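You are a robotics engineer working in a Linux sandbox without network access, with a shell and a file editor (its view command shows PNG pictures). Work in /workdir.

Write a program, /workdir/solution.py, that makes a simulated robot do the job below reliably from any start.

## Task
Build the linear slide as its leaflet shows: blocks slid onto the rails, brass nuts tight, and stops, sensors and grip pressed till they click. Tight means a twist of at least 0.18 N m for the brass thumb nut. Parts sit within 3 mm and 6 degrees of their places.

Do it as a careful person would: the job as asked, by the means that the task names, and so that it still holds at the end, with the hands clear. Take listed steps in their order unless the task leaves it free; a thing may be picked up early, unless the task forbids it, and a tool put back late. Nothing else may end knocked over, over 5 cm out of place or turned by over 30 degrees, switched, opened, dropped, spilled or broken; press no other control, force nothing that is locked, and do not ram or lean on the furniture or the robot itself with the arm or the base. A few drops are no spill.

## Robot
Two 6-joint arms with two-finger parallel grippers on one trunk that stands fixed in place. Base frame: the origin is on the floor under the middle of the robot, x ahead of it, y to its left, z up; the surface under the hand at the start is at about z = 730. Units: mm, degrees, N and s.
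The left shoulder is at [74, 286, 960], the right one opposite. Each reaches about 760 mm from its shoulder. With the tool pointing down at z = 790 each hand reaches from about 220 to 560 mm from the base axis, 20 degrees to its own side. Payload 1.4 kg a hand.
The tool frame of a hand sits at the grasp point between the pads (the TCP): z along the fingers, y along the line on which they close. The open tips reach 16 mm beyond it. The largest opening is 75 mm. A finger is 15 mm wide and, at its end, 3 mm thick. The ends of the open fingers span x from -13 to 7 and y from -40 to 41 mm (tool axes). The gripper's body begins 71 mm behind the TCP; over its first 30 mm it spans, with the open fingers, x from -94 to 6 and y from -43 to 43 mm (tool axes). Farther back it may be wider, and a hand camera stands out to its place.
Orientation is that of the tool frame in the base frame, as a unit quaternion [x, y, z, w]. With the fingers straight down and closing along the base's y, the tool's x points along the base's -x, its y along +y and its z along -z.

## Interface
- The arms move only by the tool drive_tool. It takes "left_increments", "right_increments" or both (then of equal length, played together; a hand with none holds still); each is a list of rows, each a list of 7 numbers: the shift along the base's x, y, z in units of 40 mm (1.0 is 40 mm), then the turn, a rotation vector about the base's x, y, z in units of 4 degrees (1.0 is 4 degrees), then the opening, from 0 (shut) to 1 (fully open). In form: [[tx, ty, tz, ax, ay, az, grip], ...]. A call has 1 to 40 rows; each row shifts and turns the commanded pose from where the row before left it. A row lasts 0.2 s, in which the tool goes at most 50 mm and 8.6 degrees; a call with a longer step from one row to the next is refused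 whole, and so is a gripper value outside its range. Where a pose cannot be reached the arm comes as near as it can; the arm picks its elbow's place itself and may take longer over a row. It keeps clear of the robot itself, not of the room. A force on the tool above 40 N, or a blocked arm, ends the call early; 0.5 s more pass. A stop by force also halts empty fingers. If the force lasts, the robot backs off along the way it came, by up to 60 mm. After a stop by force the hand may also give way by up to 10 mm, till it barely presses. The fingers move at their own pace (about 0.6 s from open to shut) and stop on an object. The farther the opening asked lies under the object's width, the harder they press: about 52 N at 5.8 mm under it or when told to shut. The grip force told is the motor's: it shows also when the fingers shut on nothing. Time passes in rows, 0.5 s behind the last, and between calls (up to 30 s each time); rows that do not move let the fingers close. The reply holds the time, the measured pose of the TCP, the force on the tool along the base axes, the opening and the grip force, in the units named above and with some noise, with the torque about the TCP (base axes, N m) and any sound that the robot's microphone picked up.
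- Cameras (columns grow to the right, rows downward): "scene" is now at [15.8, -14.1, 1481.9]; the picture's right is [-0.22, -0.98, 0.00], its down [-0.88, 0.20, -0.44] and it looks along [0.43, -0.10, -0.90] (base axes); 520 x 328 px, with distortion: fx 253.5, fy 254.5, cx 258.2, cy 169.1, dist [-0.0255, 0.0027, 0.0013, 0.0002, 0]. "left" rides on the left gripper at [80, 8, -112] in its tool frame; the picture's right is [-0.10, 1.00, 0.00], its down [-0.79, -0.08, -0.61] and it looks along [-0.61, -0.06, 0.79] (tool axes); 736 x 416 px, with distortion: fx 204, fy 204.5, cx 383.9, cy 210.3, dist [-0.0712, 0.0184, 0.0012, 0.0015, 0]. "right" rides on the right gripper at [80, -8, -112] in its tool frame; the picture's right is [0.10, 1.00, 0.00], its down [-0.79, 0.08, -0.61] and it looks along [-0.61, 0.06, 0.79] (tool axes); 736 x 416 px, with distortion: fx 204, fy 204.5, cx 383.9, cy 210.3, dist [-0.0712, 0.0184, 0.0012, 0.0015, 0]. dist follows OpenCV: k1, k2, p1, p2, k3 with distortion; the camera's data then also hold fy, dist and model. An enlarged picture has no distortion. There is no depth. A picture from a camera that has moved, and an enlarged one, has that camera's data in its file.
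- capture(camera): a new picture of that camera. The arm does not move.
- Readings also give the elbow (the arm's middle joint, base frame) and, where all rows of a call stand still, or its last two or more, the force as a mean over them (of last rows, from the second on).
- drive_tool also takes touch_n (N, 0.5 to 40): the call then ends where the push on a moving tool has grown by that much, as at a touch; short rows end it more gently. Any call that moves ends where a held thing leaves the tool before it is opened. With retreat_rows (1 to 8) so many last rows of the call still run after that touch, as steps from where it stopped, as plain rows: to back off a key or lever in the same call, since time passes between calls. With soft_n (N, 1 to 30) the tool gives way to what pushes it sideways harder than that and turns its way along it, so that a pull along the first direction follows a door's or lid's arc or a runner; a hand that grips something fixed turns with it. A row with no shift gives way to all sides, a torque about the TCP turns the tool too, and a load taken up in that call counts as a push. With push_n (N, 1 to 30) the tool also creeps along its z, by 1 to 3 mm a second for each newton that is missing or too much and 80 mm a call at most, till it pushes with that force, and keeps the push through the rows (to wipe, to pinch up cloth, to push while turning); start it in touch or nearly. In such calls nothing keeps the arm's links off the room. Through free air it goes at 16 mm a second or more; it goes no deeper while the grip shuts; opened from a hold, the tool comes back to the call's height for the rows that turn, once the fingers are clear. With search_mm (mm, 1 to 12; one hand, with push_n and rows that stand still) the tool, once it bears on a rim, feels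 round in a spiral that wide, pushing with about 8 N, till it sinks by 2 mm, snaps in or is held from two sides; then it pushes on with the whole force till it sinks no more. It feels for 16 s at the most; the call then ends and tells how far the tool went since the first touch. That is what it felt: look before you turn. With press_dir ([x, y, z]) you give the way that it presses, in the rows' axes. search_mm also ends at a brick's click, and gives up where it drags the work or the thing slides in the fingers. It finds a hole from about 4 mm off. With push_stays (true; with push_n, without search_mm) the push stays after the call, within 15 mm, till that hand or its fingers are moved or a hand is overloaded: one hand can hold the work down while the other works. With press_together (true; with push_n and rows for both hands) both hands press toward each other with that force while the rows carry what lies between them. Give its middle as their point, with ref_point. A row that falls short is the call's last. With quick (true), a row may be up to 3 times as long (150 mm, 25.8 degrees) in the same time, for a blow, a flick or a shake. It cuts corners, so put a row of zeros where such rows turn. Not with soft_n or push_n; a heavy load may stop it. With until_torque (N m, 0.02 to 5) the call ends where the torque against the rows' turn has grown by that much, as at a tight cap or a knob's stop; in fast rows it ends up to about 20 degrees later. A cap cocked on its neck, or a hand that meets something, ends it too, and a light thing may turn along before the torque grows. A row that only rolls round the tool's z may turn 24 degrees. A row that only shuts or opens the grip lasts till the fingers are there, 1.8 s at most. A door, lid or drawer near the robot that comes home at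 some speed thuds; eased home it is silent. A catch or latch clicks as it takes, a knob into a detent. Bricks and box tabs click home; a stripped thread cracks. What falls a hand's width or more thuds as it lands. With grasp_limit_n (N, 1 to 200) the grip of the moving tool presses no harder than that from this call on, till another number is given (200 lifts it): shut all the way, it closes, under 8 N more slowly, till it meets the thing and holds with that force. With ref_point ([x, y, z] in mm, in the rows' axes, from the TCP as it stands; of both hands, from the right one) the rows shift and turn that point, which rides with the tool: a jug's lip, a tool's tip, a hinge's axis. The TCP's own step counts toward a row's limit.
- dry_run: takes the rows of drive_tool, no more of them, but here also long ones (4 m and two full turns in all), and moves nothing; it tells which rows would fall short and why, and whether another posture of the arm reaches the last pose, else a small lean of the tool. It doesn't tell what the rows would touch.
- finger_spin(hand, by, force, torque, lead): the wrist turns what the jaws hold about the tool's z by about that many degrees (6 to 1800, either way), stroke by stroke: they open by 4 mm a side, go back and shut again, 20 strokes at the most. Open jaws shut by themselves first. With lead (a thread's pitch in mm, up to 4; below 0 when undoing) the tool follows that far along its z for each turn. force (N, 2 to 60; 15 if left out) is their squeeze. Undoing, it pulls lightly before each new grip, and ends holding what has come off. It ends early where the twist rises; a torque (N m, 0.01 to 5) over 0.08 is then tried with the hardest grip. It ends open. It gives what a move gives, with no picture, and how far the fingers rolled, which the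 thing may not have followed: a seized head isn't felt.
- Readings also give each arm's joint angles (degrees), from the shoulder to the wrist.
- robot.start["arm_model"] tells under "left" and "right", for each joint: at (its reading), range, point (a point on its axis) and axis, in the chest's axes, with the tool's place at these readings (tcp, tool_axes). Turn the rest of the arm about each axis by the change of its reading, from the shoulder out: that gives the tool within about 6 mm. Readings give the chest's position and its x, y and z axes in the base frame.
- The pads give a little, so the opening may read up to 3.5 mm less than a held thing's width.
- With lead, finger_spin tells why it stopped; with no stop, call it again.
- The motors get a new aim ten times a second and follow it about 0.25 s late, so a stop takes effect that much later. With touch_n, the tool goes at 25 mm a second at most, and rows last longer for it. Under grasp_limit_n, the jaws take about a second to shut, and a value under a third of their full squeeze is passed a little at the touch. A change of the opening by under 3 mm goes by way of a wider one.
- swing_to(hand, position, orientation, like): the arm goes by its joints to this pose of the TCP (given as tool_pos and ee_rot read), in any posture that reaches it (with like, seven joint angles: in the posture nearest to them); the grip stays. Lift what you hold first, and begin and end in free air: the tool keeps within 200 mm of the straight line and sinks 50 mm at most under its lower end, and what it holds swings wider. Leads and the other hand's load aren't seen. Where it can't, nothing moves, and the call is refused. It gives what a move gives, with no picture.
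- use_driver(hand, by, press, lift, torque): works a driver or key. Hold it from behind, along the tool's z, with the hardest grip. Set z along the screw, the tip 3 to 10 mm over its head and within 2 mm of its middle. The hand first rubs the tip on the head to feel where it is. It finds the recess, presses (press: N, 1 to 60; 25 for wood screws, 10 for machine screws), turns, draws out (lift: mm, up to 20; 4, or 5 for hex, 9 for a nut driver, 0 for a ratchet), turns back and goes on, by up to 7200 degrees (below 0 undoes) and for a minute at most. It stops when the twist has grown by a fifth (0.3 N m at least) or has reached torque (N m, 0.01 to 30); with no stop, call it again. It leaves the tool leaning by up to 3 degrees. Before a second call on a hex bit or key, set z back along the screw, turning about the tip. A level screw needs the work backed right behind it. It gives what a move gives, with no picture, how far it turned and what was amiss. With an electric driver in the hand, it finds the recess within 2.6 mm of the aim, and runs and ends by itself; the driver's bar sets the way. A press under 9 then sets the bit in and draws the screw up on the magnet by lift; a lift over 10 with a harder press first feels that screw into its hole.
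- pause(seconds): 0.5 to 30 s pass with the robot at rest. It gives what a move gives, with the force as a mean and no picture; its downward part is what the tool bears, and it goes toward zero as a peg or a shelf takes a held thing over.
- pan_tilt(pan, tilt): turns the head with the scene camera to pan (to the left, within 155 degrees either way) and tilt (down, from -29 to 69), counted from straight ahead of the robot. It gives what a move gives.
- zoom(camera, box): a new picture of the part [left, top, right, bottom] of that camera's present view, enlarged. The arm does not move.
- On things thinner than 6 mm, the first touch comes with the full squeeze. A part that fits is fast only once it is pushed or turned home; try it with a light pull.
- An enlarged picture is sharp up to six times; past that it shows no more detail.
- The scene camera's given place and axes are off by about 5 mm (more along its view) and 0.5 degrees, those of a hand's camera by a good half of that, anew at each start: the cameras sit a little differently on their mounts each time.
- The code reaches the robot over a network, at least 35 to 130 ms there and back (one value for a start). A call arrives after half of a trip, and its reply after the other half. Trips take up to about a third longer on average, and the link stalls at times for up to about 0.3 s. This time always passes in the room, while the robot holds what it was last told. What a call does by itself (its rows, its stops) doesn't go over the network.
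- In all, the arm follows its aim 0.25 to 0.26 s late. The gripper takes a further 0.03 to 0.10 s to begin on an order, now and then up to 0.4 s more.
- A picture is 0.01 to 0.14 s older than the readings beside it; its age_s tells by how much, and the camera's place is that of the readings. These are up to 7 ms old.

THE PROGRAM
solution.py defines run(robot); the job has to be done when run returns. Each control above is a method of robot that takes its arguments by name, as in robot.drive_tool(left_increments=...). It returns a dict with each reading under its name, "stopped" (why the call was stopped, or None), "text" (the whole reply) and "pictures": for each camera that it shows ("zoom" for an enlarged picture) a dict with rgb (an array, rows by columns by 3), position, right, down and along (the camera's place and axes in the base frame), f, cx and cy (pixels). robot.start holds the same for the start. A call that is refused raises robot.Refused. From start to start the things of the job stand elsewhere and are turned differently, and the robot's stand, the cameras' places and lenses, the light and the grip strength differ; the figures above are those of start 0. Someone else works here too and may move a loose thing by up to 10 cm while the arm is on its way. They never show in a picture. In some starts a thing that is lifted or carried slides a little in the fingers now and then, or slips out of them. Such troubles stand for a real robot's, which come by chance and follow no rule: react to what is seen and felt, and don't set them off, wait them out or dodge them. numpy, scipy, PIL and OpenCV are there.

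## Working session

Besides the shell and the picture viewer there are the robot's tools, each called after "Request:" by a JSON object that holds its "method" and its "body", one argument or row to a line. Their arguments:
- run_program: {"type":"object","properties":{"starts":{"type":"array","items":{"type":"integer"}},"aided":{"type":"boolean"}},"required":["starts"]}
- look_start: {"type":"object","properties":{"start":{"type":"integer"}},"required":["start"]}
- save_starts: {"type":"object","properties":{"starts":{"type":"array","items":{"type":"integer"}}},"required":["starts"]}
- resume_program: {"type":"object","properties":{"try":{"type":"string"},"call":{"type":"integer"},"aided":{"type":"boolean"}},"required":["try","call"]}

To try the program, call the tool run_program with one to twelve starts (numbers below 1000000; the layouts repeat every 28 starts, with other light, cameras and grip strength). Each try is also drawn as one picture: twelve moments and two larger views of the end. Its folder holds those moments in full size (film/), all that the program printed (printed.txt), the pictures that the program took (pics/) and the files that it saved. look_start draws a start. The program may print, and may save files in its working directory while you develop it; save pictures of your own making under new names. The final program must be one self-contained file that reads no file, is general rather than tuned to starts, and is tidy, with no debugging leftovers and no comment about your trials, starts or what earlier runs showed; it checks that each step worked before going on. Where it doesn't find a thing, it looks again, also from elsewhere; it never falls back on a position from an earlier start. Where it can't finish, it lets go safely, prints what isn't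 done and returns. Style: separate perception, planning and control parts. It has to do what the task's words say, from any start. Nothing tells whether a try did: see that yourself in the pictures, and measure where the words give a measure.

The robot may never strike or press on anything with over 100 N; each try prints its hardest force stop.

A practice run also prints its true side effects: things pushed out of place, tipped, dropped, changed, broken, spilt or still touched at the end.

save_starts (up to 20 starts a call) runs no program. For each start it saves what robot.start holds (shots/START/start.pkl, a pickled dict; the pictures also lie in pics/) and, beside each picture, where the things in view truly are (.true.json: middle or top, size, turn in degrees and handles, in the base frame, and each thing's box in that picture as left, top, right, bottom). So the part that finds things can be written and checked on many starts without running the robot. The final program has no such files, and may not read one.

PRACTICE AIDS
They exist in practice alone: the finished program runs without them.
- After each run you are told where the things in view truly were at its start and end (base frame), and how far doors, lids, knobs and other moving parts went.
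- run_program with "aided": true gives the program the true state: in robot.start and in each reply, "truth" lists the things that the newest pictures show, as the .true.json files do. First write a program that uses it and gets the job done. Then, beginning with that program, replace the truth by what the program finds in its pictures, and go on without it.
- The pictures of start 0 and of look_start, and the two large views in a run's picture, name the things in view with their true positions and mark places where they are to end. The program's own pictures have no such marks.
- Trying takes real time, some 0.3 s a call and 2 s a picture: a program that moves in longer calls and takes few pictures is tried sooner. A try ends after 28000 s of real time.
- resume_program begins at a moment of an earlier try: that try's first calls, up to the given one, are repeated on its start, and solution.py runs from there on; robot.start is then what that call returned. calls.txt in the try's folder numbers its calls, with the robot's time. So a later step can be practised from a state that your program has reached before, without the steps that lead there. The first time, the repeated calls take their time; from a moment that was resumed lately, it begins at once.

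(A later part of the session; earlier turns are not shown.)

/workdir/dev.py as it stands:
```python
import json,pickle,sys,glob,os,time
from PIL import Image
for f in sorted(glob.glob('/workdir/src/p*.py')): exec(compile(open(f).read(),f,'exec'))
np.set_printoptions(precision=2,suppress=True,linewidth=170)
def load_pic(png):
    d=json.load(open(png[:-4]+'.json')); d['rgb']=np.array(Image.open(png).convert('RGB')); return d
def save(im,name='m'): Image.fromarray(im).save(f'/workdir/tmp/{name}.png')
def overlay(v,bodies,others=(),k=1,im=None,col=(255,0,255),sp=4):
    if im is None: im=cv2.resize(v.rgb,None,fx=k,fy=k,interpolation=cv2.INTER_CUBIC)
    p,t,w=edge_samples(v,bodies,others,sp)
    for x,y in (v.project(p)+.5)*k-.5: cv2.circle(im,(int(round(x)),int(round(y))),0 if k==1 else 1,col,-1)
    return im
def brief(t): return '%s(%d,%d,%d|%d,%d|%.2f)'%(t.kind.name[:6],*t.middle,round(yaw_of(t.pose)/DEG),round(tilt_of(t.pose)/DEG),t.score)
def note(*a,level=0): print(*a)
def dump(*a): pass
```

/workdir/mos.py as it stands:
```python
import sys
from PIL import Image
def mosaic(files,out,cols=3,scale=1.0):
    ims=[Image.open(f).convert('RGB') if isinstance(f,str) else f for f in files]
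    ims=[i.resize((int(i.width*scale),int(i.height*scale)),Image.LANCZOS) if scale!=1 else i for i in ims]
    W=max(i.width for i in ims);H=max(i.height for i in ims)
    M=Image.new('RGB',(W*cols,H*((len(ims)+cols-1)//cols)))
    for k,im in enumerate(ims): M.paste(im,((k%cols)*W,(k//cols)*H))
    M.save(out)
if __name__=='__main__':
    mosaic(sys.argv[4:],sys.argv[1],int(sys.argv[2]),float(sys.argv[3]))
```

```bash
cd /workdir && cat src/p6_eyes.py
```

```text
# ---------------------------------------------------------------------------------------------------
# Perception: looking, listening and keeping the world up to date
# ---------------------------------------------------------------------------------------------------

def zoom_box(lens, centre, zoom):
    half = np.array([lens.width, lens.height]) / zoom / 2
    centre = np.clip(centre, half, (lens.width, lens.height) - half)
    return [int(v) for v in (*(centre - half), *(centre + half))]


class Ears:
    """Counts the catches that have clicked home and have not popped open again."""

    def __init__(self):
        self.clicks = self.before = 0

    def listen(self, reply):
        sounds = reply["text"].partition("heard:")[2].partition("\n")[0]
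        self.clicks += sounds.count("snap") + sounds.count("click") - sounds.count("pop")
        sounds and note("HEARD", sounds)  # dev

    def await_click(self):
        self.before = self.clicks

    @property
    def clicked(self):
        return self.clicks > self.before


class Eyes:
    def __init__(self, robot, world, ears):
        self.robot, self.world, self.ears = robot, world, ears

    def _picture(self, camera, box_=None):
        reply = self.robot.capture(camera=camera) if box_ is None else self.robot.zoom(camera=camera, box=box_)
        self.ears.listen(reply)
        return View(reply["pictures"][camera if box_ is None else "zoom"])

    def overview(self, pan=0.0, tilt=58.0, zoom=3.8):
        """A sharp view of the whole mat from the head, or None if there is no mat in sight."""
        world = self.world
        self.robot.pan_tilt(pan=pan, tilt=tilt)
        wide = self._picture("scene")
        if world.bed is None:
            world.outline = mat_outline(wide)
        if world.outline is None:
            return None
        pixels = wide.project(np.c_[world.outline[:, 0], np.full(len(world.outline), MAT_Z)])
        size = np.array([wide.width, wide.height])
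        low, high = np.maximum(pixels.min(0) - (14, 0), 0), np.minimum(pixels.max(0) + (14, 4), size)
        half = size / zoom / 2
        centres = [np.linspace(a + h, b - h, max(math.ceil((b - a - 5) / (2 * h - 5)), 1))
                   for a, b, h in zip(low, high, half)]
        tiles = [self._picture("scene", zoom_box(wide, centre, zoom)) for centre in itertools.product(*centres)]
        return stitch(wide, tiles, np.r_[low, high], zoom)

    def survey(self, pan=0.0, tilt=58.0):
        """Finds the loose parts anew from the head. Those that the robot hides are taken to be where they were."""
        world, view = self.world, self.overview(pan, tilt)
        if view is None or (world.bed is None and not read_layout(view, world)):
            return
        fixed = [world.bed, *world.fitted()]
        fit = locate(view, fixed[:1], fixed[1:], world.bed.middle, slack(6, (0.4, 0.4, 1)))
        if fit.good():
            view.pose = inv(fit.motion) @ view.pose
        hidden = [part for part in world.loose() if part.middle[0] < 235]
        world.parts = world.fitted()
        world.parts += Finder(view, world, world.things()).find({kind: world.missing(kind) for kind in PART_KINDS})
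        for part in hidden:
            if world.missing(part.kind) and all(norm(p.middle - part.middle) > 20 for p in world.loose(part.kind)):
                world.parts.append(part)
        self._read_bar(view)
        dump("survey", view, world)  # dev

    def _read_bar(self, view):
        for bar in self.world.loose(BAR):
            if view.inside(view.project(bar.middle)) and bar_reads_forward(view, bar.pose) < 0:
                bar.pose = bar.pose @ pose(R=rot_z(math.pi))

    def look(self, arm, at=None, span=None):
        """A view from a hand: the whole picture, or one that is span mm high at a point."""
        box_ = None
        if at is not None:
            lens = arm.lens
            lens.pose = arm.pose @ arm.mount
            box_ = zoom_box(lens, lens.project(at), np.clip(lens.height / (span * lens.scale_at(at)), 1.3, 5))
        view = self._picture(arm.hand, box_)
        arm.arrive(arm.q + np.linalg.solve(arm.kinematics.jacobian(arm.q), twist_between(
            arm.kinematics.forward(arm.q), view.told @ inv(arm.told_mount))))
        view.pose = arm.pose @ arm.mount
        return view

    def _around(self, arm, things):
        others = [thing for thing in self.world.things() if thing not in things]
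        return [Body(gripper_shape(round(arm.width)), arm.pose, 1.5), TRUNK, *others]

    def find_fingers(self, arm):
        """Learns where the camera sits on the hand from how it sees the open fingers."""
        view = self.look(arm, apply(arm.pose, (0, 0, 0)), 75)
        fingers = Body(gripper_shape(round(arm.width, 1)), arm.pose)
        fit = locate(view, [fingers], [], arm.pose[:3, 3], slack((2.5, 2.5, 5), 0.2, view.pose))
        note("fingers", arm.hand, fit.support, fit.count, arm.pose[:3, :3].T @ fit.twist[:3])  # dev
        if fit.good(0.7):
            arm.mount = inv(arm.pose) @ inv(fit.motion) @ view.pose
        return fit.good(0.85)

    def observe(self, arm, view, things, own=FIXED, doubt=FIXED, least=0.6):
        """Fits things to a hand's view. The misfit is shared out between the arm, their own slack and a doubt."""
        about = np.mean([thing.middle for thing in things], 0)
        rates = arm.calibration.rates(arm.q, about)
        depth = np.r_[about - view.pose[:3, 3], 0, 0, 0] * 0.15 / max(thing.kind.size for thing in things)
        expected = rates @ arm.calibration.cov @ rates.T + own + doubt + np.outer(depth, depth)
        fit = locate(view, things, self._around(arm, things), about, expected)
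        note("  see", things[0].kind.name, len(things), "%.2f %d" % (fit.support, fit.count), fit.twist[:3], fit.twist[3:] / DEG, "chi %.0f" % (fit.twist @ np.linalg.solve(expected, fit.twist)))  # dev
        dump("see", view, [Thing(t.kind, fit.motion @ t.pose) for t in things], self._around(arm, things)[1:], arm.pose, arm.width)  # dev
        if not fit.good(least) or fit.twist @ np.linalg.solve(expected, fit.twist) > 80:
            return False
        arm.calibration.learn(rates, expected, -fit.twist, fit.cov)
        arm.carry_along()
        view.pose = arm.pose @ arm.mount
        if own is not FIXED:
            twist = own @ np.linalg.solve(expected, fit.twist)
            for thing in things:
                thing.pose = motion_about(about, twist) @ thing.pose
        return True

    def spot(self, arm, part):
        """Takes a close look at a loose part; False if it is not where it was thought to be."""
        view = self.look(arm, part.middle, 70 + part.kind.size / 2)
        if tilt_of(inv(settled(part, self.world)) @ part.pose) < 1.5 * DEG and abs(part.pose[2, 2]) > 0.99:
            if self.observe(arm, view, [part], slack((3, 3, 0.15), (0.1, 0.1, 4 * bool(part.kind.folds))), least=0.7):
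                return True
        return self.observe(arm, view, [part], slack((3, 3, 1.5), (3, 3, 8)), least=0.66)

    def see_slide(self, arm, view):
        """Takes bearings from the bed and what is fixed on it, and then sees where the carriage stands."""
        world = self.world
        carriage = world.carriage()
        fixed = [world.bed] + [part for part in world.fitted() if part not in carriage]
        seen = self.observe(arm, view, fixed, doubt=slack(0.1, 0.03), least=0.55)
        for table in world.fitted(TABLE):
            near, far = (slack((play, 0.3, 0.02), (0.01, 0.01, 1), world.bed.pose) for play in (3, 12))
            seen |= (self.observe(arm, view, world.with_rider(table), near, least=0.7)
                     or self.observe(arm, view, carriage, far, least=0.6))
            for block in world.fitted(BLOCK):
                stud = np.sign(apply(inv(table.pose), block.middle)) * (BLOCK_X, RAIL_Y, 0)
                world.run_along(block, apply(inv(world.bed.pose) @ table.pose, stud)[0])
        return seen

    def see_runners(self, arm, view):
        """As see_slide, and also sees where each block stands whose stud is bare."""
        world, seen = self.world, self.see_slide(arm, view)
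        bed, play = world.bed.pose, 0.8 if world.fitted(TABLE) else 3
        for block in world.fitted(BLOCK):
            bare = seen and len(world.with_rider(block)) == 1
            at = self.measure(arm, view, block, slack((play, 0.3, 0.05), 0.1, bed)) if bare else None
            if at is not None:
                world.run_along(block, *apply(inv(bed), at[:3, 3])[:2])
        return seen

    def height_of(self, arm, part):
        """How far a part stands above the place on the slide where it should be; None if it is not there."""
        for span in (90 + part.kind.size * 0.6, 260):
            view = self.look(arm, part.middle, span)
            self.see_slide(arm, view)
            play = 1.5 if part.kind in (TABLE, GRIP) else 0.4
            seen = self.measure(arm, view, part, slack((play, play, 2), (1, 1, play * bool(part.kind.folds))))
            if seen is not None:
                note(" seated", part.kind.name, twist_between(part.pose, seen)[:3] @ rot_z(heading_of(arm.pose)), tilt_of(seen) / DEG)  # dev
                part.pose = shifted(part.pose, twist_between(part.pose, seen)[:3] * (play > 1, play > 1, 0))
                return seen[2, 3] - part.pose[2, 3]
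        return None

    def turn_left(self, arm, nut):
        """How far a nut has still to be turned, from the gap under it."""
        view = self.look(arm, nut.middle, 110)
        self.see_slide(arm, view)
        seen = self.measure(arm, view, nut, slack((0.7, 0.4, 1.5), (0.3, 0.3, 0), self.world.bed.pose))
        if seen is None:
            raise Lost(nut, "is not on its stud")
        nut.pose = pose(seen[:3, 3], nut.pose[:3, :3])
        note(" gap %.2f" % (nut.pose[2, 3] - self.world.ground(nut.middle)))  # dev
        return (nut.pose[2, 3] - self.world.ground(nut.middle)) / PITCH * 2 * math.pi

    def nuts_off(self, arm):
        """How far along the bed each nut, and so each block, stands from its place; a row for each rail."""
        world = self.world
        table, nuts = world.fitted(TABLE)[0], world.fitted(NUT)
        view = self.look(arm, table.middle, 190)
        self.see_slide(arm, view)
        for nut in nuts:
            seen = self.measure(arm, view, nut, slack((0.8, 0.4, 0.2), (0.1, 0.1, 0), world.bed.pose))
            nut.pose = nut.pose if seen is None else shifted(nut.pose, (seen - nut.pose)[:3, 3] * (1, 1, 0))
        places = apply(inv(world.bed.pose), [nut.middle for nut in nuts])
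        offs = np.sort(places[np.argsort(places[:, 1]), 0].reshape(2, 2)) - (-BLOCK_X, BLOCK_X)
        note(" square", offs.ravel(), world.along(table), wrap(yaw_of(inv(world.bed.pose) @ table.pose), math.pi) / DEG)  # dev
        return offs

    def see_holder(self, arm, view):
        return self.observe(arm, view, [self.world.holder], slack((3, 3, 0.15), (0.1, 0.1, 1)))

    def measure(self, arm, view, part, cov):
        """The pose of a part in a view whose own pose is known, or None."""
        fit = locate(view, [part], self._around(arm, [part]), part.middle, cov)
        note("  measure", part.kind.name, "%.2f %d" % (fit.support, fit.count), fit.twist[:3], fit.twist[3:] / DEG)  # dev
        dump("measure", view, [Thing(part.kind, fit.motion @ part.pose)], self._around(arm, [part])[1:], arm.pose, arm.width)  # dev
        return fit.motion @ part.pose if fit.good(0.6, 15) else None

    def orient(self, arm):
        """The first look from a hand, whose pose may be some degrees off."""
        view, world = self.look(arm), self.world
        things = world.things(world.leaflet)
        about = world.bed.middle
        rates = arm.calibration.rates(arm.q, about)
        expected = rates @ arm.calibration.cov @ rates.T
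        fits = []
        for roll in (0, -3, 3, -6, 6):
            first = motion_about(view.pose[:3, 3], np.r_[0, 0, 0, view.pose[:3, 2] * roll * DEG])
            fit = locate(view, [thing.moved(first) for thing in things], self._around(arm, things), about, expected)
            fits.append((fit.support, twist_between(pose(about), fit.motion @ first @ pose(about))))
            if fit.support > 0.75:
                break
        support, twist = max(fits, key=lambda pair: pair[0])
        note("orient", arm.hand, [round(f[0], 2) for f in fits], twist[:3], twist[3:] / DEG)  # dev
        if support < 0.5:
            return False
        arm.calibration.learn(rates, expected, -twist, expected * 0.03)
        view.pose = arm.pose @ arm.mount
        return self.observe(arm, view, things, doubt=slack(2, 0.3), least=0.5)

    def see_held(self, arm, view, loose=1.0):
        """Measures how the held part sits in the fingers."""
        part = arm.held
        about = apply(arm.pose, PINCH)
        cov = slack(np.array([1.5, 0.5, 1.5]) * loose, np.array([0.7, 3, 1.0]) * loose, arm.pose)
        spin = np.r_[0, 0, 0, part.pose[:3, 2]]
        if part.kind.folds == 0:
            cov = cov - 0.99 * np.outer(cov @ spin, cov @ spin) / (spin @ cov @ spin)
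        elif part.kind is TABLE or arm.width < 8:
            cov = cov + np.outer(spin, spin) * (3 * DEG) ** 2
        fit = locate_part(view, part, self._around(arm, [part]), about, cov)
        note("  held", part.kind.name, "%.2f %d" % (fit.support, fit.count), fit.twist[:3] @ arm.pose[:3, :3], fit.twist[3:] @ arm.pose[:3, :3] / DEG)  # dev
        dump("held", view, [Thing(part.kind, fit.motion @ part.pose)], self._around(arm, [part])[1:], arm.pose, arm.width)  # dev
        if fit.good(0.62, 15):
            part.pose = fit.motion @ part.pose
            arm.in_hand = inv(arm.pose) @ part.pose
            return True
        return loose < 3 and self.see_held(arm, view, 3.5)

    def search(self, arm, view):
        """Looks in a hand's view for parts that are missing."""
        world = self.world
        finder = Finder(view, world, world.things(), self._around(arm, [])[:1])
        found = finder.find({kind: world.missing(kind) for kind in PART_KINDS})
        world.parts += found
        if any(part.kind is BAR for part in found):
            self._read_bar(view)
        note("search", arm.hand, [brief(t) for t in found])  # dev
        return found
```

```bash
cd /workdir && cat show.py; ls runs/030_start10/v | grep -E '^(09[6-9]|100)|survey' | head -50; python show.py 030_start10 979 984 999 1009
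```

```text
"""show.py run_dir call... : overlays of the fits at these calls"""
from dev import *
import devrun
from mos import mosaic
@functools.lru_cache(None)
def pics(d):
    P=sorted((int(os.path.basename(p).split('_')[0]),p) for p in glob.glob(d+'/pics/*.png')); P=[p for n,p in P if n]
    C=[int(l.split()[0]) for l in open(d+'/calls.txt') if l.split()[3] in('zoom','capture')]
    return dict(zip(C[::-1],P[::-1]))
def load(d,f):
    a=devrun.get(f); n=int(os.path.basename(f)[:4]); a[0].rgb=np.array(Image.open(pics(d)[n]).convert('RGB')); return a
if __name__=='__main__':
    d=glob.glob('runs/'+sys.argv[1])[0]; ims=[]
    for n in map(int,sys.argv[2:]):
        im=np.array(Image.open(pics(d)[n]).convert('RGB')); im=(255*(im/255.)**.7).astype(np.uint8)
        for f in glob.glob(d+'/v/%04d_*.pkl'%n):
            a=load(d,f)
            if len(a)>2: overlay(a[0],a[1],a[2]+[Body(gripper_shape(round(a[4])),a[3])],im=im,col=(0,255,255) if 'held' in f else (255,255,0) if 'meas' in f else (255,0,255))
        cv2.putText(im,str(n),(5,18),0,.6,(255,255,255),2); ims.append(Image.fromarray(im))
    mosaic(ims,'tmp/m.png',2 if len(ims)>1 else 1)
0015_survey.pkl
0308_survey.pkl
0325_survey.pkl
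0976_survey.pkl
0979_see.pkl
0981_see.pkl
0984_see.pkl
0991_held.pkl
0991_measure.pkl
0991_see.pkl
0993_held.pkl
0993_measure.pkl
0993_see.pkl
0999_held.pkl
0999_measure.pkl
0999_see.pkl
1004_held.pkl
1004_measure.pkl
1004_see.pkl
1009_measure.pkl
1009_see.pkl
survey0015.png
survey0308.png
survey0325.png
survey0976.png
```

View /workdir/tmp/m.png

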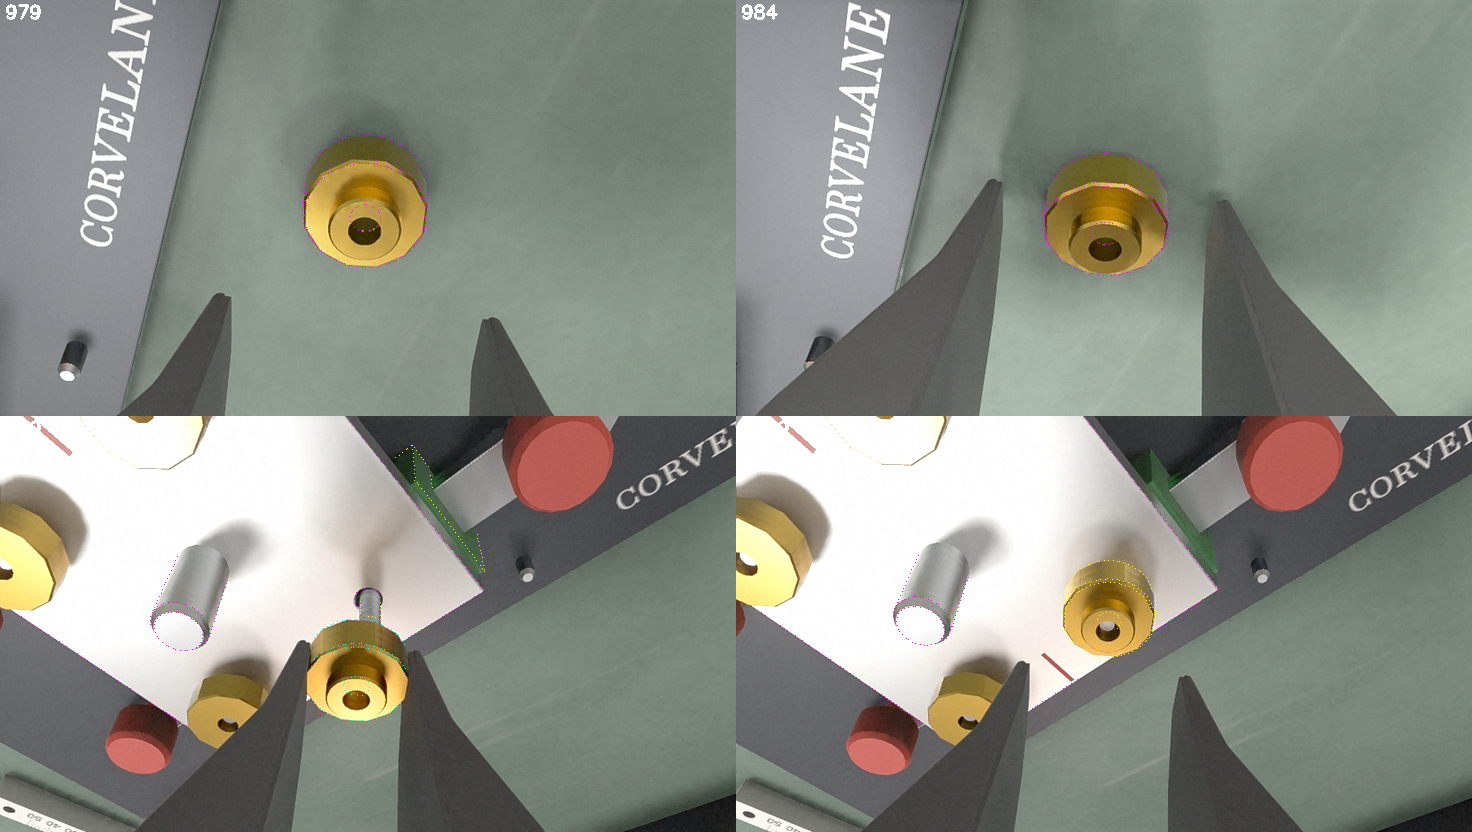

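```bash
cd /workdir && sed -n 60,262p src/p3_view.py; cat c18.py; cat dev.py | head -70
```

```text
            image = cv2.transform(image, np.array([[0.33, 0.34, 0.33], [1, -1, 0], [0.4, 0.4, -0.8]], np.float32))
            gain = (blur + 0.5) / 8 / np.sqrt((level + 25) / 125)
            self._slopes[blur] = (cv2.Sobel(image, -1, 1, 0) * gain, cv2.Sobel(image, -1, 0, 1) * gain)
        return self._slopes[blur]

    def contrast(self, pixels, normals, blur):
        """Strength of edges that run across the normals, at an array of pixels for each normal."""
        grid = pixels.astype(np.float32)
        gx, gy = (cv2.remap(g, grid, None, cv2.INTER_LINEAR) for g in self.slopes(blur))
        nx, ny = (normals[:, i, None, None].astype(np.float32) for i in (0, 1))
        across = np.sqrt(np.sum((gx * nx + gy * ny) ** 2, -1))
        lengthwise = np.sqrt(np.sum((gy * nx - gx * ny) ** 2, -1))
        return np.maximum(across - 0.7 * lengthwise, 0)


class Body:
    """A shape at a pose; its blur is how far its outline may be off when it hides other things."""

    def __init__(self, shape, at, blur=0.7):
        self.shape, self.pose, self.blur = shape, at, blur

    def moved(self, motion):
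        return Body(self.shape, motion @ self.pose, self.blur)

    def in_view(self, view):
        local = apply(inv(view.pose) @ self.pose, self.shape.corners)
        pixels = view.pixels(local)
        return local[:, 2].max() > 0 and np.all(pixels.max(0) > 0) and np.all(pixels.min(0) < (view.width, view.height))


def edge_samples(view, bodies, others=(), spacing=3.0):
    """Points, tangents and weights of the bodies' edges that the view should show."""
    rows, owners, eye = [np.zeros((0, 7))], [], view.pose[:3, 3]
    bodies = [body for body in bodies if body.in_view(view)]
    for body in bodies:
        e = body.shape.seen_edges(apply(inv(body.pose), eye))
        points, tangents = apply(body.pose, e[:, :3]), e[:, 3:6] @ body.pose[:3, :3].T
        pixels = view.project(points)
        span = np.linalg.norm(view.project(points + tangents * e[:, 6:7]) - pixels, axis=1)
        span = np.minimum(span, spacing) * (view.inside(pixels, 3) & (unit(points - eye) @ view.pose[:3, 2] > 0.35))
        keep = np.diff(np.floor(np.r_[0, np.cumsum(span)] / spacing + 1e-6)) > 0
        rows.append(np.column_stack([points, tangents, e[:, 7]])[keep])
        owners += [id(body)] * int(keep.sum())
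    rows, owners = np.vstack(rows), np.array(owners)
    for body in [other for other in others if other.in_view(view)] + bodies:
        back = inv(body.pose)
        local, local_eye, own = apply(back, rows[:, :3]), apply(back, eye), owners == id(body)
        hidden = np.zeros(len(rows), bool)
        for chosen, grow in ((own, -0.2), (~own, body.blur)):
            if chosen.any():
                hidden[chosen] = body.shape.hides(local_eye, local[chosen], grow)
        rows, owners = rows[~hidden], owners[~hidden]
    return rows[:, :3], rows[:, 3:6], rows[:, 6]


def image_edges(view, points, tangents):
    pixels = view.project(points)
    along = unit(view.project(points + 0.2 * tangents) - pixels)
    return pixels, np.column_stack([-along[:, 1], along[:, 0]])


def match_edges(view, pixels, normals, reach):
    """For each sample the offsets and the quality of up to three picture edges across it."""
    blur = 0.7 if reach < 9 else 1.3
    step = 0.5 if reach < 5 else 1.0
    steps = np.arange(-reach - step, reach + 1.01 * step, step)
    value = view.contrast(pixels[:, None] + normals[:, None] * steps[:, None], normals, blur)
    before, mid, after = value[:, :-2], value[:, 1:-1], value[:, 2:]
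    peaks = np.where((mid > before) & (mid >= after), mid, 0)
    best = np.argsort(-peaks, 1)[:, :3]
    before, mid, after, peaks = (np.take_along_axis(a, best, 1) for a in (before, mid, after, peaks))
    offsets = steps[1:-1][best] + step * np.clip((after - before) / (2 * (2 * mid - before - after) + 1e-6), -1, 1)
    quality = np.clip((peaks - 1.2) / 4.0, 0, 1) * np.sqrt(peaks / (peaks[:, :1] + 1e-6))
    return offsets, quality


def slack(shift, turn, axes=np.eye(4)):
    """The covariance of a twist, from its spreads in mm and degrees along the axes of a pose."""
    spread = np.r_[np.broadcast_to(shift, 3), np.broadcast_to(turn, 3) * DEG]
    root = np.kron(np.eye(2), axes[:3, :3]) * np.maximum(spread, [1e-3] * 3 + [1e-5] * 3)
    return root @ root.T


FIXED = slack(0.03, 0.01)


def motion_about(point, twist):
    return nudged(pose(point), twist) @ pose(-point)


def pixel_rates(view, points, about):
    """How the points' pixels move with a twist about a point."""
    pixels = view.project(points)
    rate = np.stack([(view.project(points + 0.1 * axis) - pixels) / 0.1 for axis in np.eye(3)], -1)
    return np.concatenate([rate, np.cross((points - about)[:, None], rate)], -1)


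class Fit:
    """A twist about a point that lays edges on a picture, with the share of them that it shows and their number."""

    def __init__(self, about, twist, cov, weights=np.zeros(0), found=np.zeros(0)):
        self.twist, self.cov, self.motion, self.found = twist, cov, motion_about(about, twist), found
        self.count = float(weights.sum())
        self.support = float(weights @ found) / max(self.count, 1)

    def good(self, support=0.6, count=25):
        return self.support >= support and self.count >= count


def align(view, samples, about, cov, twist, reaches):
    """Refines a twist, searching so many pixels to each side of the edges in each round."""
    home, home_tangents, weights = samples
    prior, first = np.linalg.inv(cov), twist
    for reach in reaches:
        pull = prior @ (twist - first * (reach > 2))
        motion = motion_about(about, twist)
        points = apply(motion, home)
        pixels, normals = image_edges(view, points, home_tangents @ motion[:3, :3].T)
        J = np.einsum("ni,nij->nj", normals, pixel_rates(view, points, about + twist[:3]))
        offsets, quality = match_edges(view, pixels, normals, reach)
        step = np.zeros(6)
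        for scale in np.geomspace(reach * 0.8, max(reach * 0.25, 0.7), 5):
            belief = quality / (1 + ((offsets - (J @ step)[:, None]) / scale) ** 2) ** 2
            pick = (np.arange(len(J)), belief.argmax(1))
            w = weights * belief[pick] * 0.25 / scale ** 2
            info = (J.T * w) @ J + prior
            step = np.linalg.solve(info, (J.T * w) @ offsets[pick] - pull)
        twist = twist + step
    close = quality * (np.abs(offsets - (J @ step)[:, None]) < 1.0 + 0.2 * view.scale_at(points.mean(0)))
    return Fit(about, twist, np.linalg.inv(info), weights, np.minimum(2 * close.max(1), 1))


def rival_twists(view, samples, about, cov, fit):
    """Twists that may do better than a fit: they leave the edges that it has found in place, and move the others."""
    points, weights, root = apply(fit.motion, samples[0]), samples[2], np.linalg.cholesky(cov)
    pixels, normals = image_edges(view, points, samples[1] @ fit.motion[:3, :3].T)
    rates = pixel_rates(view, points, about + fit.twist[:3]) @ root
    J = np.einsum("ni,nij->nj", normals, rates)
    kept, missed = weights * fit.found, weights * (1.001 - fit.found)
    for _ in range(3):
        ways = eigh((J.T * missed) @ J, (J.T * kept) @ J + 3 * np.eye(6))[1]
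        kept = weights * fit.found / (1 + (J @ unit(ways[:, -1]) / 0.5) ** 2)
    for way in unit(ways.T[:-3:-1]):
        speed = math.sqrt(missed @ (J @ way) ** 2 / missed.sum())
        amounts = np.linspace(-5.5, 5.5, 2 * int(min(4 * speed, 40)) + 3)
        moved = pixels[:, None] + (rates @ way)[:, None] * amounts[:, None]
        score = (missed + 0.3 * kept) @ np.minimum(view.contrast(moved, normals, 1.3), 8)
        best = amounts[np.argmax(score * (np.abs(amounts) * speed > 2))]
        if abs(best) * speed > 2:
            yield fit.twist + root @ way * best


def improved(view, samples, about, cov, fit):
    """Frees a fit that has stuck with only some of its edges in place."""
    for _ in range(3):
        twists = rival_twists(view, samples, about, cov, fit) if 0.3 < fit.support < 0.94 else ()
        best = max((align(view, samples, about, cov, twist, [4, 2.5, 2]) for twist in twists),
                   key=lambda rival: rival.support, default=fit)
        if best.support < fit.support + 0.025:
            break
        fit = best
    return fit


def likely_shifts(view, samples, spread):
    """The shifts in pixels, within a covariance, that bring most edges onto edges of the picture."""
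    points, tangents, weights = (column[::len(column) // 200 + 1] for column in samples)
    pixels, normals = image_edges(view, points, tangents)
    reach = np.clip(3.2 * np.sqrt(np.diag(spread)), 2, 70)
    step = max(1.5, reach.max() / 16)
    shifts = np.stack(np.meshgrid(*(np.arange(-int(r / step), int(r / step) + 1) * step for r in reach)), -1)
    flat = shifts.reshape(-1, 2)
    score = weights @ np.minimum(view.contrast(pixels[:, None] + flat, normals, 1.3 if step < 2.5 else 2.2), 8)
    score = score * (1 - 0.015 * np.sum(flat @ np.linalg.inv(spread) * flat, 1))
    score = score.reshape(shifts.shape[:2]).astype(np.float32)
    peaks = (score >= cv2.dilate(score, np.ones((3, 3)))) & (score >= min(0.75 * score.max(), score.max()))
    return shifts[peaks][np.argsort(-score[peaks])[:3]]


def locate(view, bodies, others, about, cov):
    """Fits bodies, which move as one by a twist of the given covariance, to a view."""
    samples = edge_samples(view, bodies, others)
    if len(samples[0]) < 8:
        return Fit(about, np.zeros(6), cov)
    rates = pixel_rates(view, samples[0], about)
    mean = rates.mean(0)
    spread = mean @ cov @ mean.T + 0.3 * np.eye(2)
    gain = cov @ mean.T @ np.linalg.inv(spread)
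    rest = math.sqrt(max(np.einsum("nij,jk,nik->", rates, cov - gain @ mean @ cov, rates) / len(rates), 0))
    reaches = [reach for reach in (16, 10, 6) if reach < 3 * rest] + [4, 2.5]
    best = None
    for shift in likely_shifts(view, samples, spread):
        fit = align(view, samples, about, cov, gain @ shift, reaches)
        if best is None or fit.support > best.support + 0.01:
            best = fit
        if best.support > 0.88:
            break
    if norm(mean @ best.twist) > 4:
        points, tangents, weights = edge_samples(view, [body.moved(best.motion) for body in bodies], others)
        if len(points) < 8:
            return Fit(about, np.zeros(6), cov)
        samples = (apply(inv(best.motion), points), tangents @ best.motion[:3, :3], weights)
    return improved(view, samples, about, cov, align(view, samples, about, cov, best.twist, [2.5, 2]))
from dev import *
import dev,devrun,show,json
from mos import mosaic
dev.note=lambda *a,level=0:None
ims=[]
for r,xy in (('030_start9',(389,388)),('030_start8',(299,141)),('030_start11',(318,385)),('024_start4',(261,472))):
    f=sorted(glob.glob('runs/%s/v/*_survey.pkl'%r))[0]; v,w=devrun.get(f); v.rgb=np.array(Image.open('runs/%s/v/survey%s.png'%(r,os.path.basename(f)[:4])))
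    m=colour_masks(v)['dark']
    c=v.project(np.r_[xy,743.]).astype(int); im=(255*(v.rgb/255.)**.6).astype(np.uint8); s=np.s_[c[1]-35:c[1]+35,c[0]-35:c[0]+35]
    ims+= [Image.fromarray(np.hstack([im[s],np.dstack([m[s]*255]*3).astype(np.uint8)])).resize((560,240),Image.BICUBIC)]
for r,n in (('030_start9',1107),('030_start8',1126)):
    im=np.array(Image.open(show.pics('runs/'+r)[n]).convert('RGB')); v.rgb=im; m=colour_masks(v)['dark']
    ims+=[Image.fromarray(np.hstack([(255*(im/255.)**.6).astype(np.uint8)[:,120:620],np.dstack([m*255]*3).astype(np.uint8)[:,120:620]])).resize((560,240))]
W=Image.new('RGB',(1120,720))
for i,im in enumerate(ims): W.paste(im,(i%2*560,i//2*240))
W.save('tmp/m.png')
import json,pickle,sys,glob,os,time
from PIL import Image
for f in sorted(glob.glob('/workdir/src/p*.py')): exec(compile(open(f).read(),f,'exec'))
np.set_printoptions(precision=2,suppress=True,linewidth=170)
def load_pic(png):
    d=json.load(open(png[:-4]+'.json')); d['rgb']=np.array(Image.open(png).convert('RGB')); return d
def save(im,name='m'): Image.fromarray(im).save(f'/workdir/tmp/{name}.png')
def overlay(v,bodies,others=(),k=1,im=None,col=(255,0,255),sp=4):
    if im is None: im=cv2.resize(v.rgb,None,fx=k,fy=k,interpolation=cv2.INTER_CUBIC)
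    p,t,w=edge_samples(v,bodies,others,sp)
    for x,y in (v.project(p)+.5)*k-.5: cv2.circle(im,(int(round(x)),int(round(y))),0 if k==1 else 1,col,-1)
    return im
def brief(t): return '%s(%d,%d,%d|%d,%d|%.2f)'%(t.kind.name[:6],*t.middle,round(yaw_of(t.pose)/DEG),round(tilt_of(t.pose)/DEG),t.score)
def note(*a,level=0): print(*a)
def dump(*a): pass
```

```bash
cd /workdir && cat src/p7_plan.py
```

```text
# ---------------------------------------------------------------------------------------------------
# Planning
# ---------------------------------------------------------------------------------------------------

LEANS = np.arange(-180, 180, 5) * DEG
HEADINGS = np.arange(-180, 180, 15) * DEG
REGRASP_COST, RAKE_COST = 5.0, 9.5
# The opening of fingers that rake a part, and the depths below its top at which their tips may be.
RAKE = (9, (4, 7, 10))


def lack(value, liked, least):
    """0 for a value that is at least as large as liked, rising to 1 at the least one allowed, and endless below."""
    return np.where(value < least, np.inf, np.clip((liked - value) / (liked - least), 0, 1) ** 2)


@functools.lru_cache(None)
def grasps_of(kind):
    """A kind's holds from all their sides, and for each the tool's poses in the part's frame at all leans."""
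    sides = [(hold, heading * DEG) for hold in kind.holds
             for heading in (range(0, 180, 15) if hold.axis is None else
                             range(90 * (hold.axis == "x"), 360 if kind.folds else 180, 180))]
    tools = [[pose(hold.centre, tool_rotation(heading, lean)) @ pose(-PINCH) for lean in LEANS]
             for hold, heading in sides]
    return [hold for hold, _ in sides], np.array(tools)


def alike(kind, at):
    """The poses in which a part looks as it does in the given one."""
    if kind.folds:
        spins = np.arange(kind.folds) * 2 * math.pi / kind.folds
    elif abs(at[2, 2]) > 0.97:
        spins = HEADINGS
    else:
        spins = math.atan2(at[2, 1], at[2, 0]) + np.array([0, math.pi])
    return np.array([at @ pose(R=rot_z(spin)) for spin in spins])


def stroke_costs(costs, axis):
    """From the costs at all headings, those of clockwise strokes from there over 1, 2, 3 ... steps."""
    worst = np.maximum.accumulate([np.roll(costs, steps, axis) for steps in range(15)])
    return np.array([worst[steps] + 24 / steps - 2 for steps in range(1, 15)])


class Station:
    """A pose at which a part is taken or left, with the cost of each grasp there by arm, side and lean."""

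    def __init__(self, planner, kind, at, role, part=None):
        self.role, self.poses = role, alike(kind, at)
        holds, self.grasps = grasps_of(kind)
        things = [*planner.world.things(part), Thing(kind, at)]
        things[-1].fitted = True
        costs = np.full((len(planner.arms), len(holds), len(self.poses), len(LEANS)), np.inf)
        for side, hold in enumerate(holds):
            tools = self.poses[:, None] @ self.grasps[side]
            usable = (tools[..., 2, 2] < -0.42) & (np.abs(tools[..., 2, 1]) < 0.26) & (role != "site" or not hold.rough)
            opening = hold.width + (4 if role == "site" else 8)
            for a, arm in enumerate(planner.arms):
                costs[a, side][usable] = planner.cost(arm, tools[usable], opening, things) + hold.cost / 2
        if role == "site" and kind is NUT:
            costs = stroke_costs(costs, 2).min(0)
        self.choice, self.taking = costs.argmin(2), costs.min(2)
        self.tips = np.arange(-4, 5) if role == "ground" and kind.size < 65 else np.zeros(1, int)
        tipped = np.array([np.roll(self.taking, -tip, -1) + 0.15 * tip ** 2 for tip in self.tips])
        self.tip, self.leaving = self.tips[tipped.argmin(0)], tipped.min(0)

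    def left_at(self, index):
        """The pose in which a grasp leaves the part; on the ground it may be tipped a little."""
        a, side, lean = index
        level = (lean + self.tip[index]) % len(LEANS)
        return self.poses[self.choice[a, side, level]] @ self.grasps[side, level] @ inv(self.grasps[side, lean])


class Leg:
    """One carry of a part: to its site, to a hole of the holder, or to the ground."""

    def __init__(self, planner, part, start, end, onward):
        costs = start.taking + end.leaving + onward
        index = np.unravel_index(costs.argmin(), costs.shape)
        self.part, self.arm, self.cost, self.role = part, planner.arms[index[0]], costs[index], end.role
        self.hold, self.grasp = grasps_of(part.kind)[0][index[1]], start.grasps[index[1:]]
        self.start, self.end, self.taking = start.poses[start.choice[index]], end.left_at(index), start.taking[index]


class Planner:
    def __init__(self, world, arms):
        self.world, self.arms = world, arms
        self.mishaps = []

    def avoid(self, arm):
        """Makes plans shy of the pose in which an arm has just had trouble."""
        self.mishaps.append((arm, arm.pose))

    def effort(self, arm, tools):
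        """How awkward poses are for an arm."""
        offsets, cost = arm.calibration.state[Calibration.OFFSET], 0
        for rise in (40, 0):
            q, spare = arm.kinematics.inverse(arm.calibration.unplaced(raised(tools, rise)))
            room = arm.kinematics.room(q - offsets) / DEG
            cost = np.maximum(cost, 4 * lack(spare, 35, 3) + 4 * lack(room, 20, 4))
        for at in (at for who, at in self.mishaps if who is arm):
            off = np.sum((tools - at)[:, :2, 3] ** 2, 1) / 50 ** 2 + np.sum((tools - at)[:, :3, :3] ** 2, (1, 2)) / 0.25
            cost = cost + 3 * np.exp(-off)
        lever = tools[:, :2, :3] @ (PINCH - (-44, 0, -166))
        return cost + np.sum(lever ** 2, -1) / 90 ** 2 + (q[:, 4] / 1.3) ** 2 + (q[:, 5] / 3) ** 2

    def cost(self, arm, tools, opening, things):
        """How awkward and how cramped poses of a gripper are; endless where they cannot be had."""
        cost, balls = self.effort(arm, tools), gripper_balls(round(opening))
        cost += 2 * lack((apply_all(tools, balls[:, :3])[..., 2] - balls[:, 3]).min(1) - MAT_Z, 4, 1)
        for thing in things:
            near = np.flatnonzero(np.isfinite(cost))
            near = near[thing.gaps(tools[near], COARSE_BALLS) < opening / 2]
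            if len(near):
                firm = thing.fitted or thing.kind in (BED, HOLDER)
                cost[near] += 3 * lack(thing.gaps(tools[near], balls), *((4, 0.3) if firm else (12, 1.5)))
        near = np.flatnonzero(np.isfinite(cost) & (TRUNK.gaps(tools, COARSE_BALLS) < opening / 2 + 40))
        if len(near):
            gaps = [arm.trunk_gaps(raised(tools[near], rise), opening) for rise in (0, 8)]
            cost[near] += 7 * lack(np.minimum(*gaps), 28, 6) + 3 * lack(TRUNK.gaps(tools[near], SIGHT_BALLS), 12, 3)
        return cost

    def opening(self, arm, tool, width, part):
        """The opening that leaves most room both to a part of this width and to what is around it."""
        def room(gap):
            balls = gripper_balls(round(width + 2 * gap))
            return gap / 50 + min(gap, max(arm.trunk_gaps(tool[None], width + 2 * gap)[0] - 16, 4 - gap / 25),
                                  *(thing.gaps(tool[None], balls)[0] for thing in things))

        low = apply(tool, TIP)[2] - 1
        things = [thing for thing in self.world.things(part) if thing.top > low and thing.kind is not BED]
        return min(width + 2 * max((2, 3, 4, 6, 9), key=room), FULL_OPENING)

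    def free_spots(self, kind):
        """Places on the mat with room around them, spread out, and those that both arms reach well first."""
        world, spots = self.world, []
        grid = np.array([(x, y, MAT_Z + 8) for x in range(260, 600, 20) for y in range(-400, 401, 20)], float)
        room = np.min([thing.distance(grid) for thing in world.things()] + [[world.on_mat(p) + 15 for p in grid]], 0)
        room -= 70 if kind is TABLE else min(kind.size / 2, 25)
        far = np.hypot(grid[:, 0] - 300, grid[:, 1] * 0.7) / 8 - np.minimum(room, 50)
        for i in np.argsort(far):
            if room[i] > 15 and all(norm(grid[i] - spot) > 110 for spot in spots):
                spots.append(grid[i])
        return spots[:5]

    def stopovers(self, kind):
        """Stations at which a part can be left in order to take it anew."""
        world, stations = self.world, []
        rests = kind.rests[:3]
        if kind is STOP:
            rests = rests[1:]
            for x in HOLDER_HOLES if world.holder is not None else ():
                at = world.holder.pose @ pose((x, 0, HOLDER_TOP - PIN_LENGTH))
                if all(part.distance(apply(at, kind.middle)) > 20 for part in world.loose()):
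                    stations.append(Station(self, kind, at, "holder"))
        if kind is not STOP and all(tilt_of(part.pose) < 0.5 for part in world.loose(kind)):
            rests = rests[:1]
        for spot, rest in itertools.product(self.free_spots(kind), rests):
            period = 360 if abs(rest[2, 2]) < 0.9 else 360 // kind.folds if kind.folds else 1
            for yaw in range(0, period, 30):
                at = flat_pose(spot[0], spot[1], MAT_Z, yaw * DEG) @ rest
                if all(thing.gaps(at[None], kind.balls)[0] > 10 for thing in world.things()):
                    stations.append(Station(self, kind, at, "ground"))
        return stations

    def next_leg(self, parts, site):
        """The first carry of the cheapest way to bring one of the parts to a pose, or None."""
        kind = parts[0].kind
        starts = [(part, Station(self, kind, part.pose, "start", part)) for part in parts]
        ends = {Station(self, kind, site, "site", parts[0] if len(parts) == 1 else None): 0.0}

        def cheapest():
            return min((Leg(self, part, start, end, onward) for part, start in starts for end, onward in ends.items()),
                       key=lambda leg: leg.cost)

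        if cheapest().cost > REGRASP_COST + 2:
            stopovers = self.stopovers(kind)
            for _ in range(3):
                onward = np.min([end.leaving + cost for end, cost in ends.items()], 0)
                ends.update({station: (station.taking + onward).min() + REGRASP_COST for station in stopovers})
        leg = cheapest()
        return leg if np.isfinite(leg.cost) else None

    def resting_place(self, arm):
        """A pose on the free mat in which an arm can leave what it holds, or else the one that it was taken from."""
        part, others = arm.held, self.world.things(arm.held)
        poses = np.array([flat_pose(spot[0], spot[1], 0, heading) @ pose(R=part.pose[:3, :3])
                          for spot in self.free_spots(part.kind) for heading in HEADINGS] + [arm.taken_from])
        poses[:, 2, 3] += MAT_Z - apply_all(poses, part.shape.corners)[..., 2].min(1)
        cost = self.cost(arm, poses @ inv(arm.in_hand), arm.width + 8, others)
        cost += lack(np.min([thing.gaps(poses, part.kind.balls) for thing in others], 0), 20, 2)
        return poses[cost.argmin() if np.isfinite(cost.min()) else -1]

    def best_pose(self, tools, opening, things, extra=0.0, limit=np.inf):
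        """The cheapest arm and pose, or None. An extra cost may be given for each arm and pose."""
        costs = np.array([self.cost(arm, tools, opening, things) for arm in self.arms]) + extra
        a, i = np.unravel_index(costs.argmin(), costs.shape)
        return (self.arms[a], tools[i]) if costs[a, i] < limit else None

    def pusher(self, part, shift, opening, depths):
        """An arm and a pose with the fingertips behind a part, so deep below its top, from which to push it."""
        way, body = unit(shift), Thing(part.kind, part.pose)
        body.fitted = True
        rear = part.middle + UP * part.kind.volumes[0][5]
        while body.distance(rear - 2 * UP) < 0:
            rear = rear - way / 2
        along, others = math.atan2(way[1], way[0]), self.world.things(part)
        spots = [(back, depth) for back in (6, 9, 13, 18, 24) for depth in depths]
        tips = np.array([pose(rear - way * back - UP * depth) for back, depth in spots])
        for rolls, limit in (((0,), 6), ((0, -0.3, 0.3, -0.6, 0.6, -0.8, 0.8, -1, 1), np.inf)):
            turns = np.array(list(itertools.product(HEADINGS, LEANS[29:49:2], rolls)))
            grasps = np.array([pose(R=tool_rotation(along + heading, lean, roll)) for heading, lean, roll in turns])
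            tools = (tips[:, None] @ grasps @ pose(-TIP)).reshape(-1, 4, 4)
            askew = (np.abs(np.sin(turns[:, 0])) + np.abs(turns[:, 2])) * opening / 8 + 4 * np.abs(turns[:, 2])
            extra = (np.dot(spots, (1, -3))[:, None] / 8 + askew + np.abs(np.sin(2 * turns[:, 0])) / 2).ravel()
            ends = np.array([self.cost(arm, shifted(tools, shift), opening, others) for arm in self.arms])
            steep = 3 * lack(-tools[:, 2, 2], 0.72, 0.6)
            best = self.best_pose(tools, opening, [*others, body], ends + extra + steep, limit)
            if best:
                return best
        return None

    def rake(self, part):
        """A shift by which a part that is hard to take can be pushed to where that is easier, or None."""
        kind, others, options = part.kind, self.world.things(part), []
        headings, lengths = (HEADINGS[::6], (35, 55, 100, 150)) if kind.size > 100 else (HEADINGS[::2], (30, 55))
        for heading, length in itertools.product(headings, lengths):
            shift = rot_z(yaw_of(part.pose) + heading)[:, 0] * length
            poses = np.array([shifted(raised(part.pose, 2), shift * share) for share in np.linspace(0, 1, 12)])
            gaps = np.array([thing.gaps(poses, kind.balls) for thing in others])
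            roomy = self.world.on_mat(part.middle + shift) > 0 and shift[0] > min(230 - part.middle[0], -3)
            if roomy and np.all(gaps.min(1) > np.minimum(gaps[:, 0], 4) - 2):
                options.append((Station(self, kind, poses[-1], "start", part).taking.min() + length / 60, shift))
        limit = Station(self, kind, part.pose, "start", part).taking.min() - 2
        return next((shift for cost, shift in sorted(options, key=lambda option: option[0])
                     if cost < limit and self.pusher(part, shift, *RAKE)), None)

    def toucher(self, point, without, opening=0):
        """An arm and a pose that bring the fingertips to a point."""
        tools = np.array([pose(point, tool_rotation(heading, lean)) @ pose(-TIP)
                          for heading in HEADINGS for lean in LEANS[30:48]])
        return self.best_pose(tools, opening, self.world.things(without))

    def stroke(self, nut, arm=None):
        """An arm, a pose and an angle for turning a nut clockwise; from where it stands if an arm is given."""
        hold, options = NUT.holds[0], []
        centre, things = apply(nut.pose, hold.centre), self.world.things(nut)
        tools = [pose(centre, tool_rotation(0, lean)) @ pose(-PINCH) for lean in LEANS[37:48]]
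        for turner, tool in itertools.product(self.arms, tools) if arm is None else [(arm, arm.pose)]:
            around = np.array([turned(tool, UP * spin, centre) for spin in HEADINGS + math.pi])
            costs = self.cost(turner, around, hold.width + 8, things)
            costs = stroke_costs(costs, 0) if arm is None else stroke_costs(np.r_[0, costs[1:]], 0)[:, :1]
            steps, first = np.unravel_index(costs.argmin(), costs.shape)
            options.append((costs.min(), turner, around[first], (steps + 1) * 15 * DEG))
        cost, *best = min(options, key=lambda option: option[0])
        return best if np.isfinite(cost) else None

    def route(self, arm, goal, opening):
        """A joint path that goes up, over everything and down to a goal."""
        world, calibration = self.world, arm.calibration
        opening = max(opening, arm.width)
        balls = gripper_balls(round(opening))
        if arm.held is not None:
            load = arm.held.kind.balls
            balls = np.vstack([balls, np.c_[apply(arm.in_hand, load[:, :3]), load[:, 3]]])

        def lifted(T, height):
            lowest = (apply(T, balls[:, :3])[:, 2] - balls[:, 3]).min()
            return arm.skirting(raised(T, max(MAT_Z + height - lowest, 0)))

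        best = (np.inf, None)
        for height, bow in itertools.product((30, 45, 60, 80, 100, 130, 180), (0, 70, -60, 140)):
            cost = height / 40 + abs(bow) / 40
            if cost >= best[0]:
                continue
            first, last = (calibration.joints(lifted(T, height)) for T in (arm.pose, goal))
            shares = np.linspace(0, 1, int(np.abs((last - first) / (1, 1, 1, 2, 2, 3)).max() / (2 * DEG)) + 3)
            tools = [calibration.pose(first + share * (last - first)) for share in shares]
            inward = [unit((arm.kinematics.base - T[:3, 3]) * (1, 1, 0)) * bow for T in tools]
            tools = np.array([lifted(shifted(T, by * math.sin(share * math.pi)), height)
                              for T, by, share in zip(tools, inward, shares)])
            gaps = [thing.gaps(tools, balls).min() for thing in (TRUNK, *world.things(arm.held))]
            gaps.append(arm.trunk_gaps(tools, opening).min() + 4)
            gaps.append(3 * arm.kinematics.room(calibration.rough_joints(tools)).min() / DEG + 9)
            cost += np.sum(np.clip(18 - np.array(gaps), 0, None) ** 2) / 30
            if cost < best[0]:
                best = (cost, tools)
        tools = best[1]
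        note("route", "%.1f" % best[0], "z %.0f" % tools[:, 2, 3].max(), level=int(best[0] < 6))  # dev
        return arm.line(tools[0]) + [calibration.joints(T) for T in tools[1:]] + arm.line(goal, tools[-1])
```

```bash
cd /workdir && export OMP_NUM_THREADS=1 && python c18.py && cat devrun.py && ls runs | tr '\n' ' '
```

```text
"""dev wrapper: logs to a file, numbers the calls, saves states and views"""
import dev,pickle,time,traceback,os,io
import numpy as np
from PIL import Image
class Tap:
    def __init__(s,robot,n0=0): s._r=robot; s.start=robot.start; s.Refused=robot.Refused; s.n=n0; s.t=0; s.last=None
    def __getattr__(s,name):
        f=getattr(s._r,name)
        def g(**k):
            if s.n>2900: raise RuntimeError('too many calls')
            s.n+=1; r=f(**k); s.t=r.get('time',s.t); s.last=r
            if 'truth' in r and r['truth']: s.truth=r['truth']
            if name not in('zoom','capture','dry_run'):
                extra=[l for l in r['text'].split('\n') if l and not l.startswith(('left_','right_','time','chest','head','truth'))]
                if extra: dev.note('   >',' / '.join(extra)[:300],level=2)
            return r
        return g
def fmt(a): return ' '.join('%.2f'%x if isinstance(x,float) else str(x) for x in a)
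def statics():
    d={}
    for k in (dev.ROBOT,dev.BED,dev.HOLDER,*dev.PART_KINDS):
        d['k'+k.name]=k; d['s'+k.name]=k.shape
        for i,h in enumerate(k.holds): d['h%s%d'%(k.name,i)]=h
    return d
def put(obj,path):
    ids={id(v):k for k,v in statics().items()}
    class P(pickle.Pickler):
        def persistent_id(s,o): return 'robot' if isinstance(o,Tap) else ids.get(id(o))
    with open(path,'wb') as f: P(f).dump(obj)
def get(path,robot=None):
    d=statics(); d['robot']=robot
    class U(pickle.Unpickler):
        def persistent_load(s,k): return d[k]
    return U(open(path,'rb')).load()
def go(robot,main,n0=0):
    tap=Tap(robot,n0); log=open('log.txt','w'); t0=time.time(); os.makedirs('v',exist_ok=True)
    def note(*a,level=0): log.write('%d|%d %.0f %s\n'%(level,tap.n,tap.t,fmt(a))); log.flush()
    def dump(tag,*a):
        if tag=='state': put(a[0],'v/state%04d.pkl'%tap.n); return
        view=a[0]; keep=view._slopes,view.rgb; view._slopes={}
        if tag=='survey': Image.fromarray(view.rgb).save('v/survey%04d.png'%tap.n)
        view.rgb=None
        put(a,'v/%04d_%s.pkl'%(tap.n,tag)); view._slopes,view.rgb=keep
    dev.note,dev.dump=note,dump
    try: main(tap)
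    except Exception: s=traceback.format_exc(); note(s); print(s[-700:])
    print('calls',tap.n,'sim %.0f real %.0f'%(tap.t,time.time()-t0))
002_start1 003_start0 004_start1 004_start2 004_start3 004_start4 004_start5 004_start6 005_start0 005_start8 006_start0 007_start0 007_start8 008_start0 008_start1 008_start8 010_start0 010_start12 011_start0 011_start1 011_start10 011_start11 011_start2 011_start3 011_start4 011_start5 011_start6 011_start7 011_start8 011_start9 012_start0 012_start1 012_start2 012_start3 013_start2 014_start2 015_start12 015_start2 016_start2 017_start2 018_start2 019_start0 019_start1 019_start3 019_start4 020_start2 021_start0 021_start1 021_start3 021_start4 022_start2 023_start0 023_start1 023_start10 023_start7 024_start10 024_start4 024_start5 024_start6 025_start6 026_start6 027_start6 028_start6 029_start6 030_start10 030_start11 030_start14 030_start17 030_start19 030_start2 030_start8 030_start9 
```

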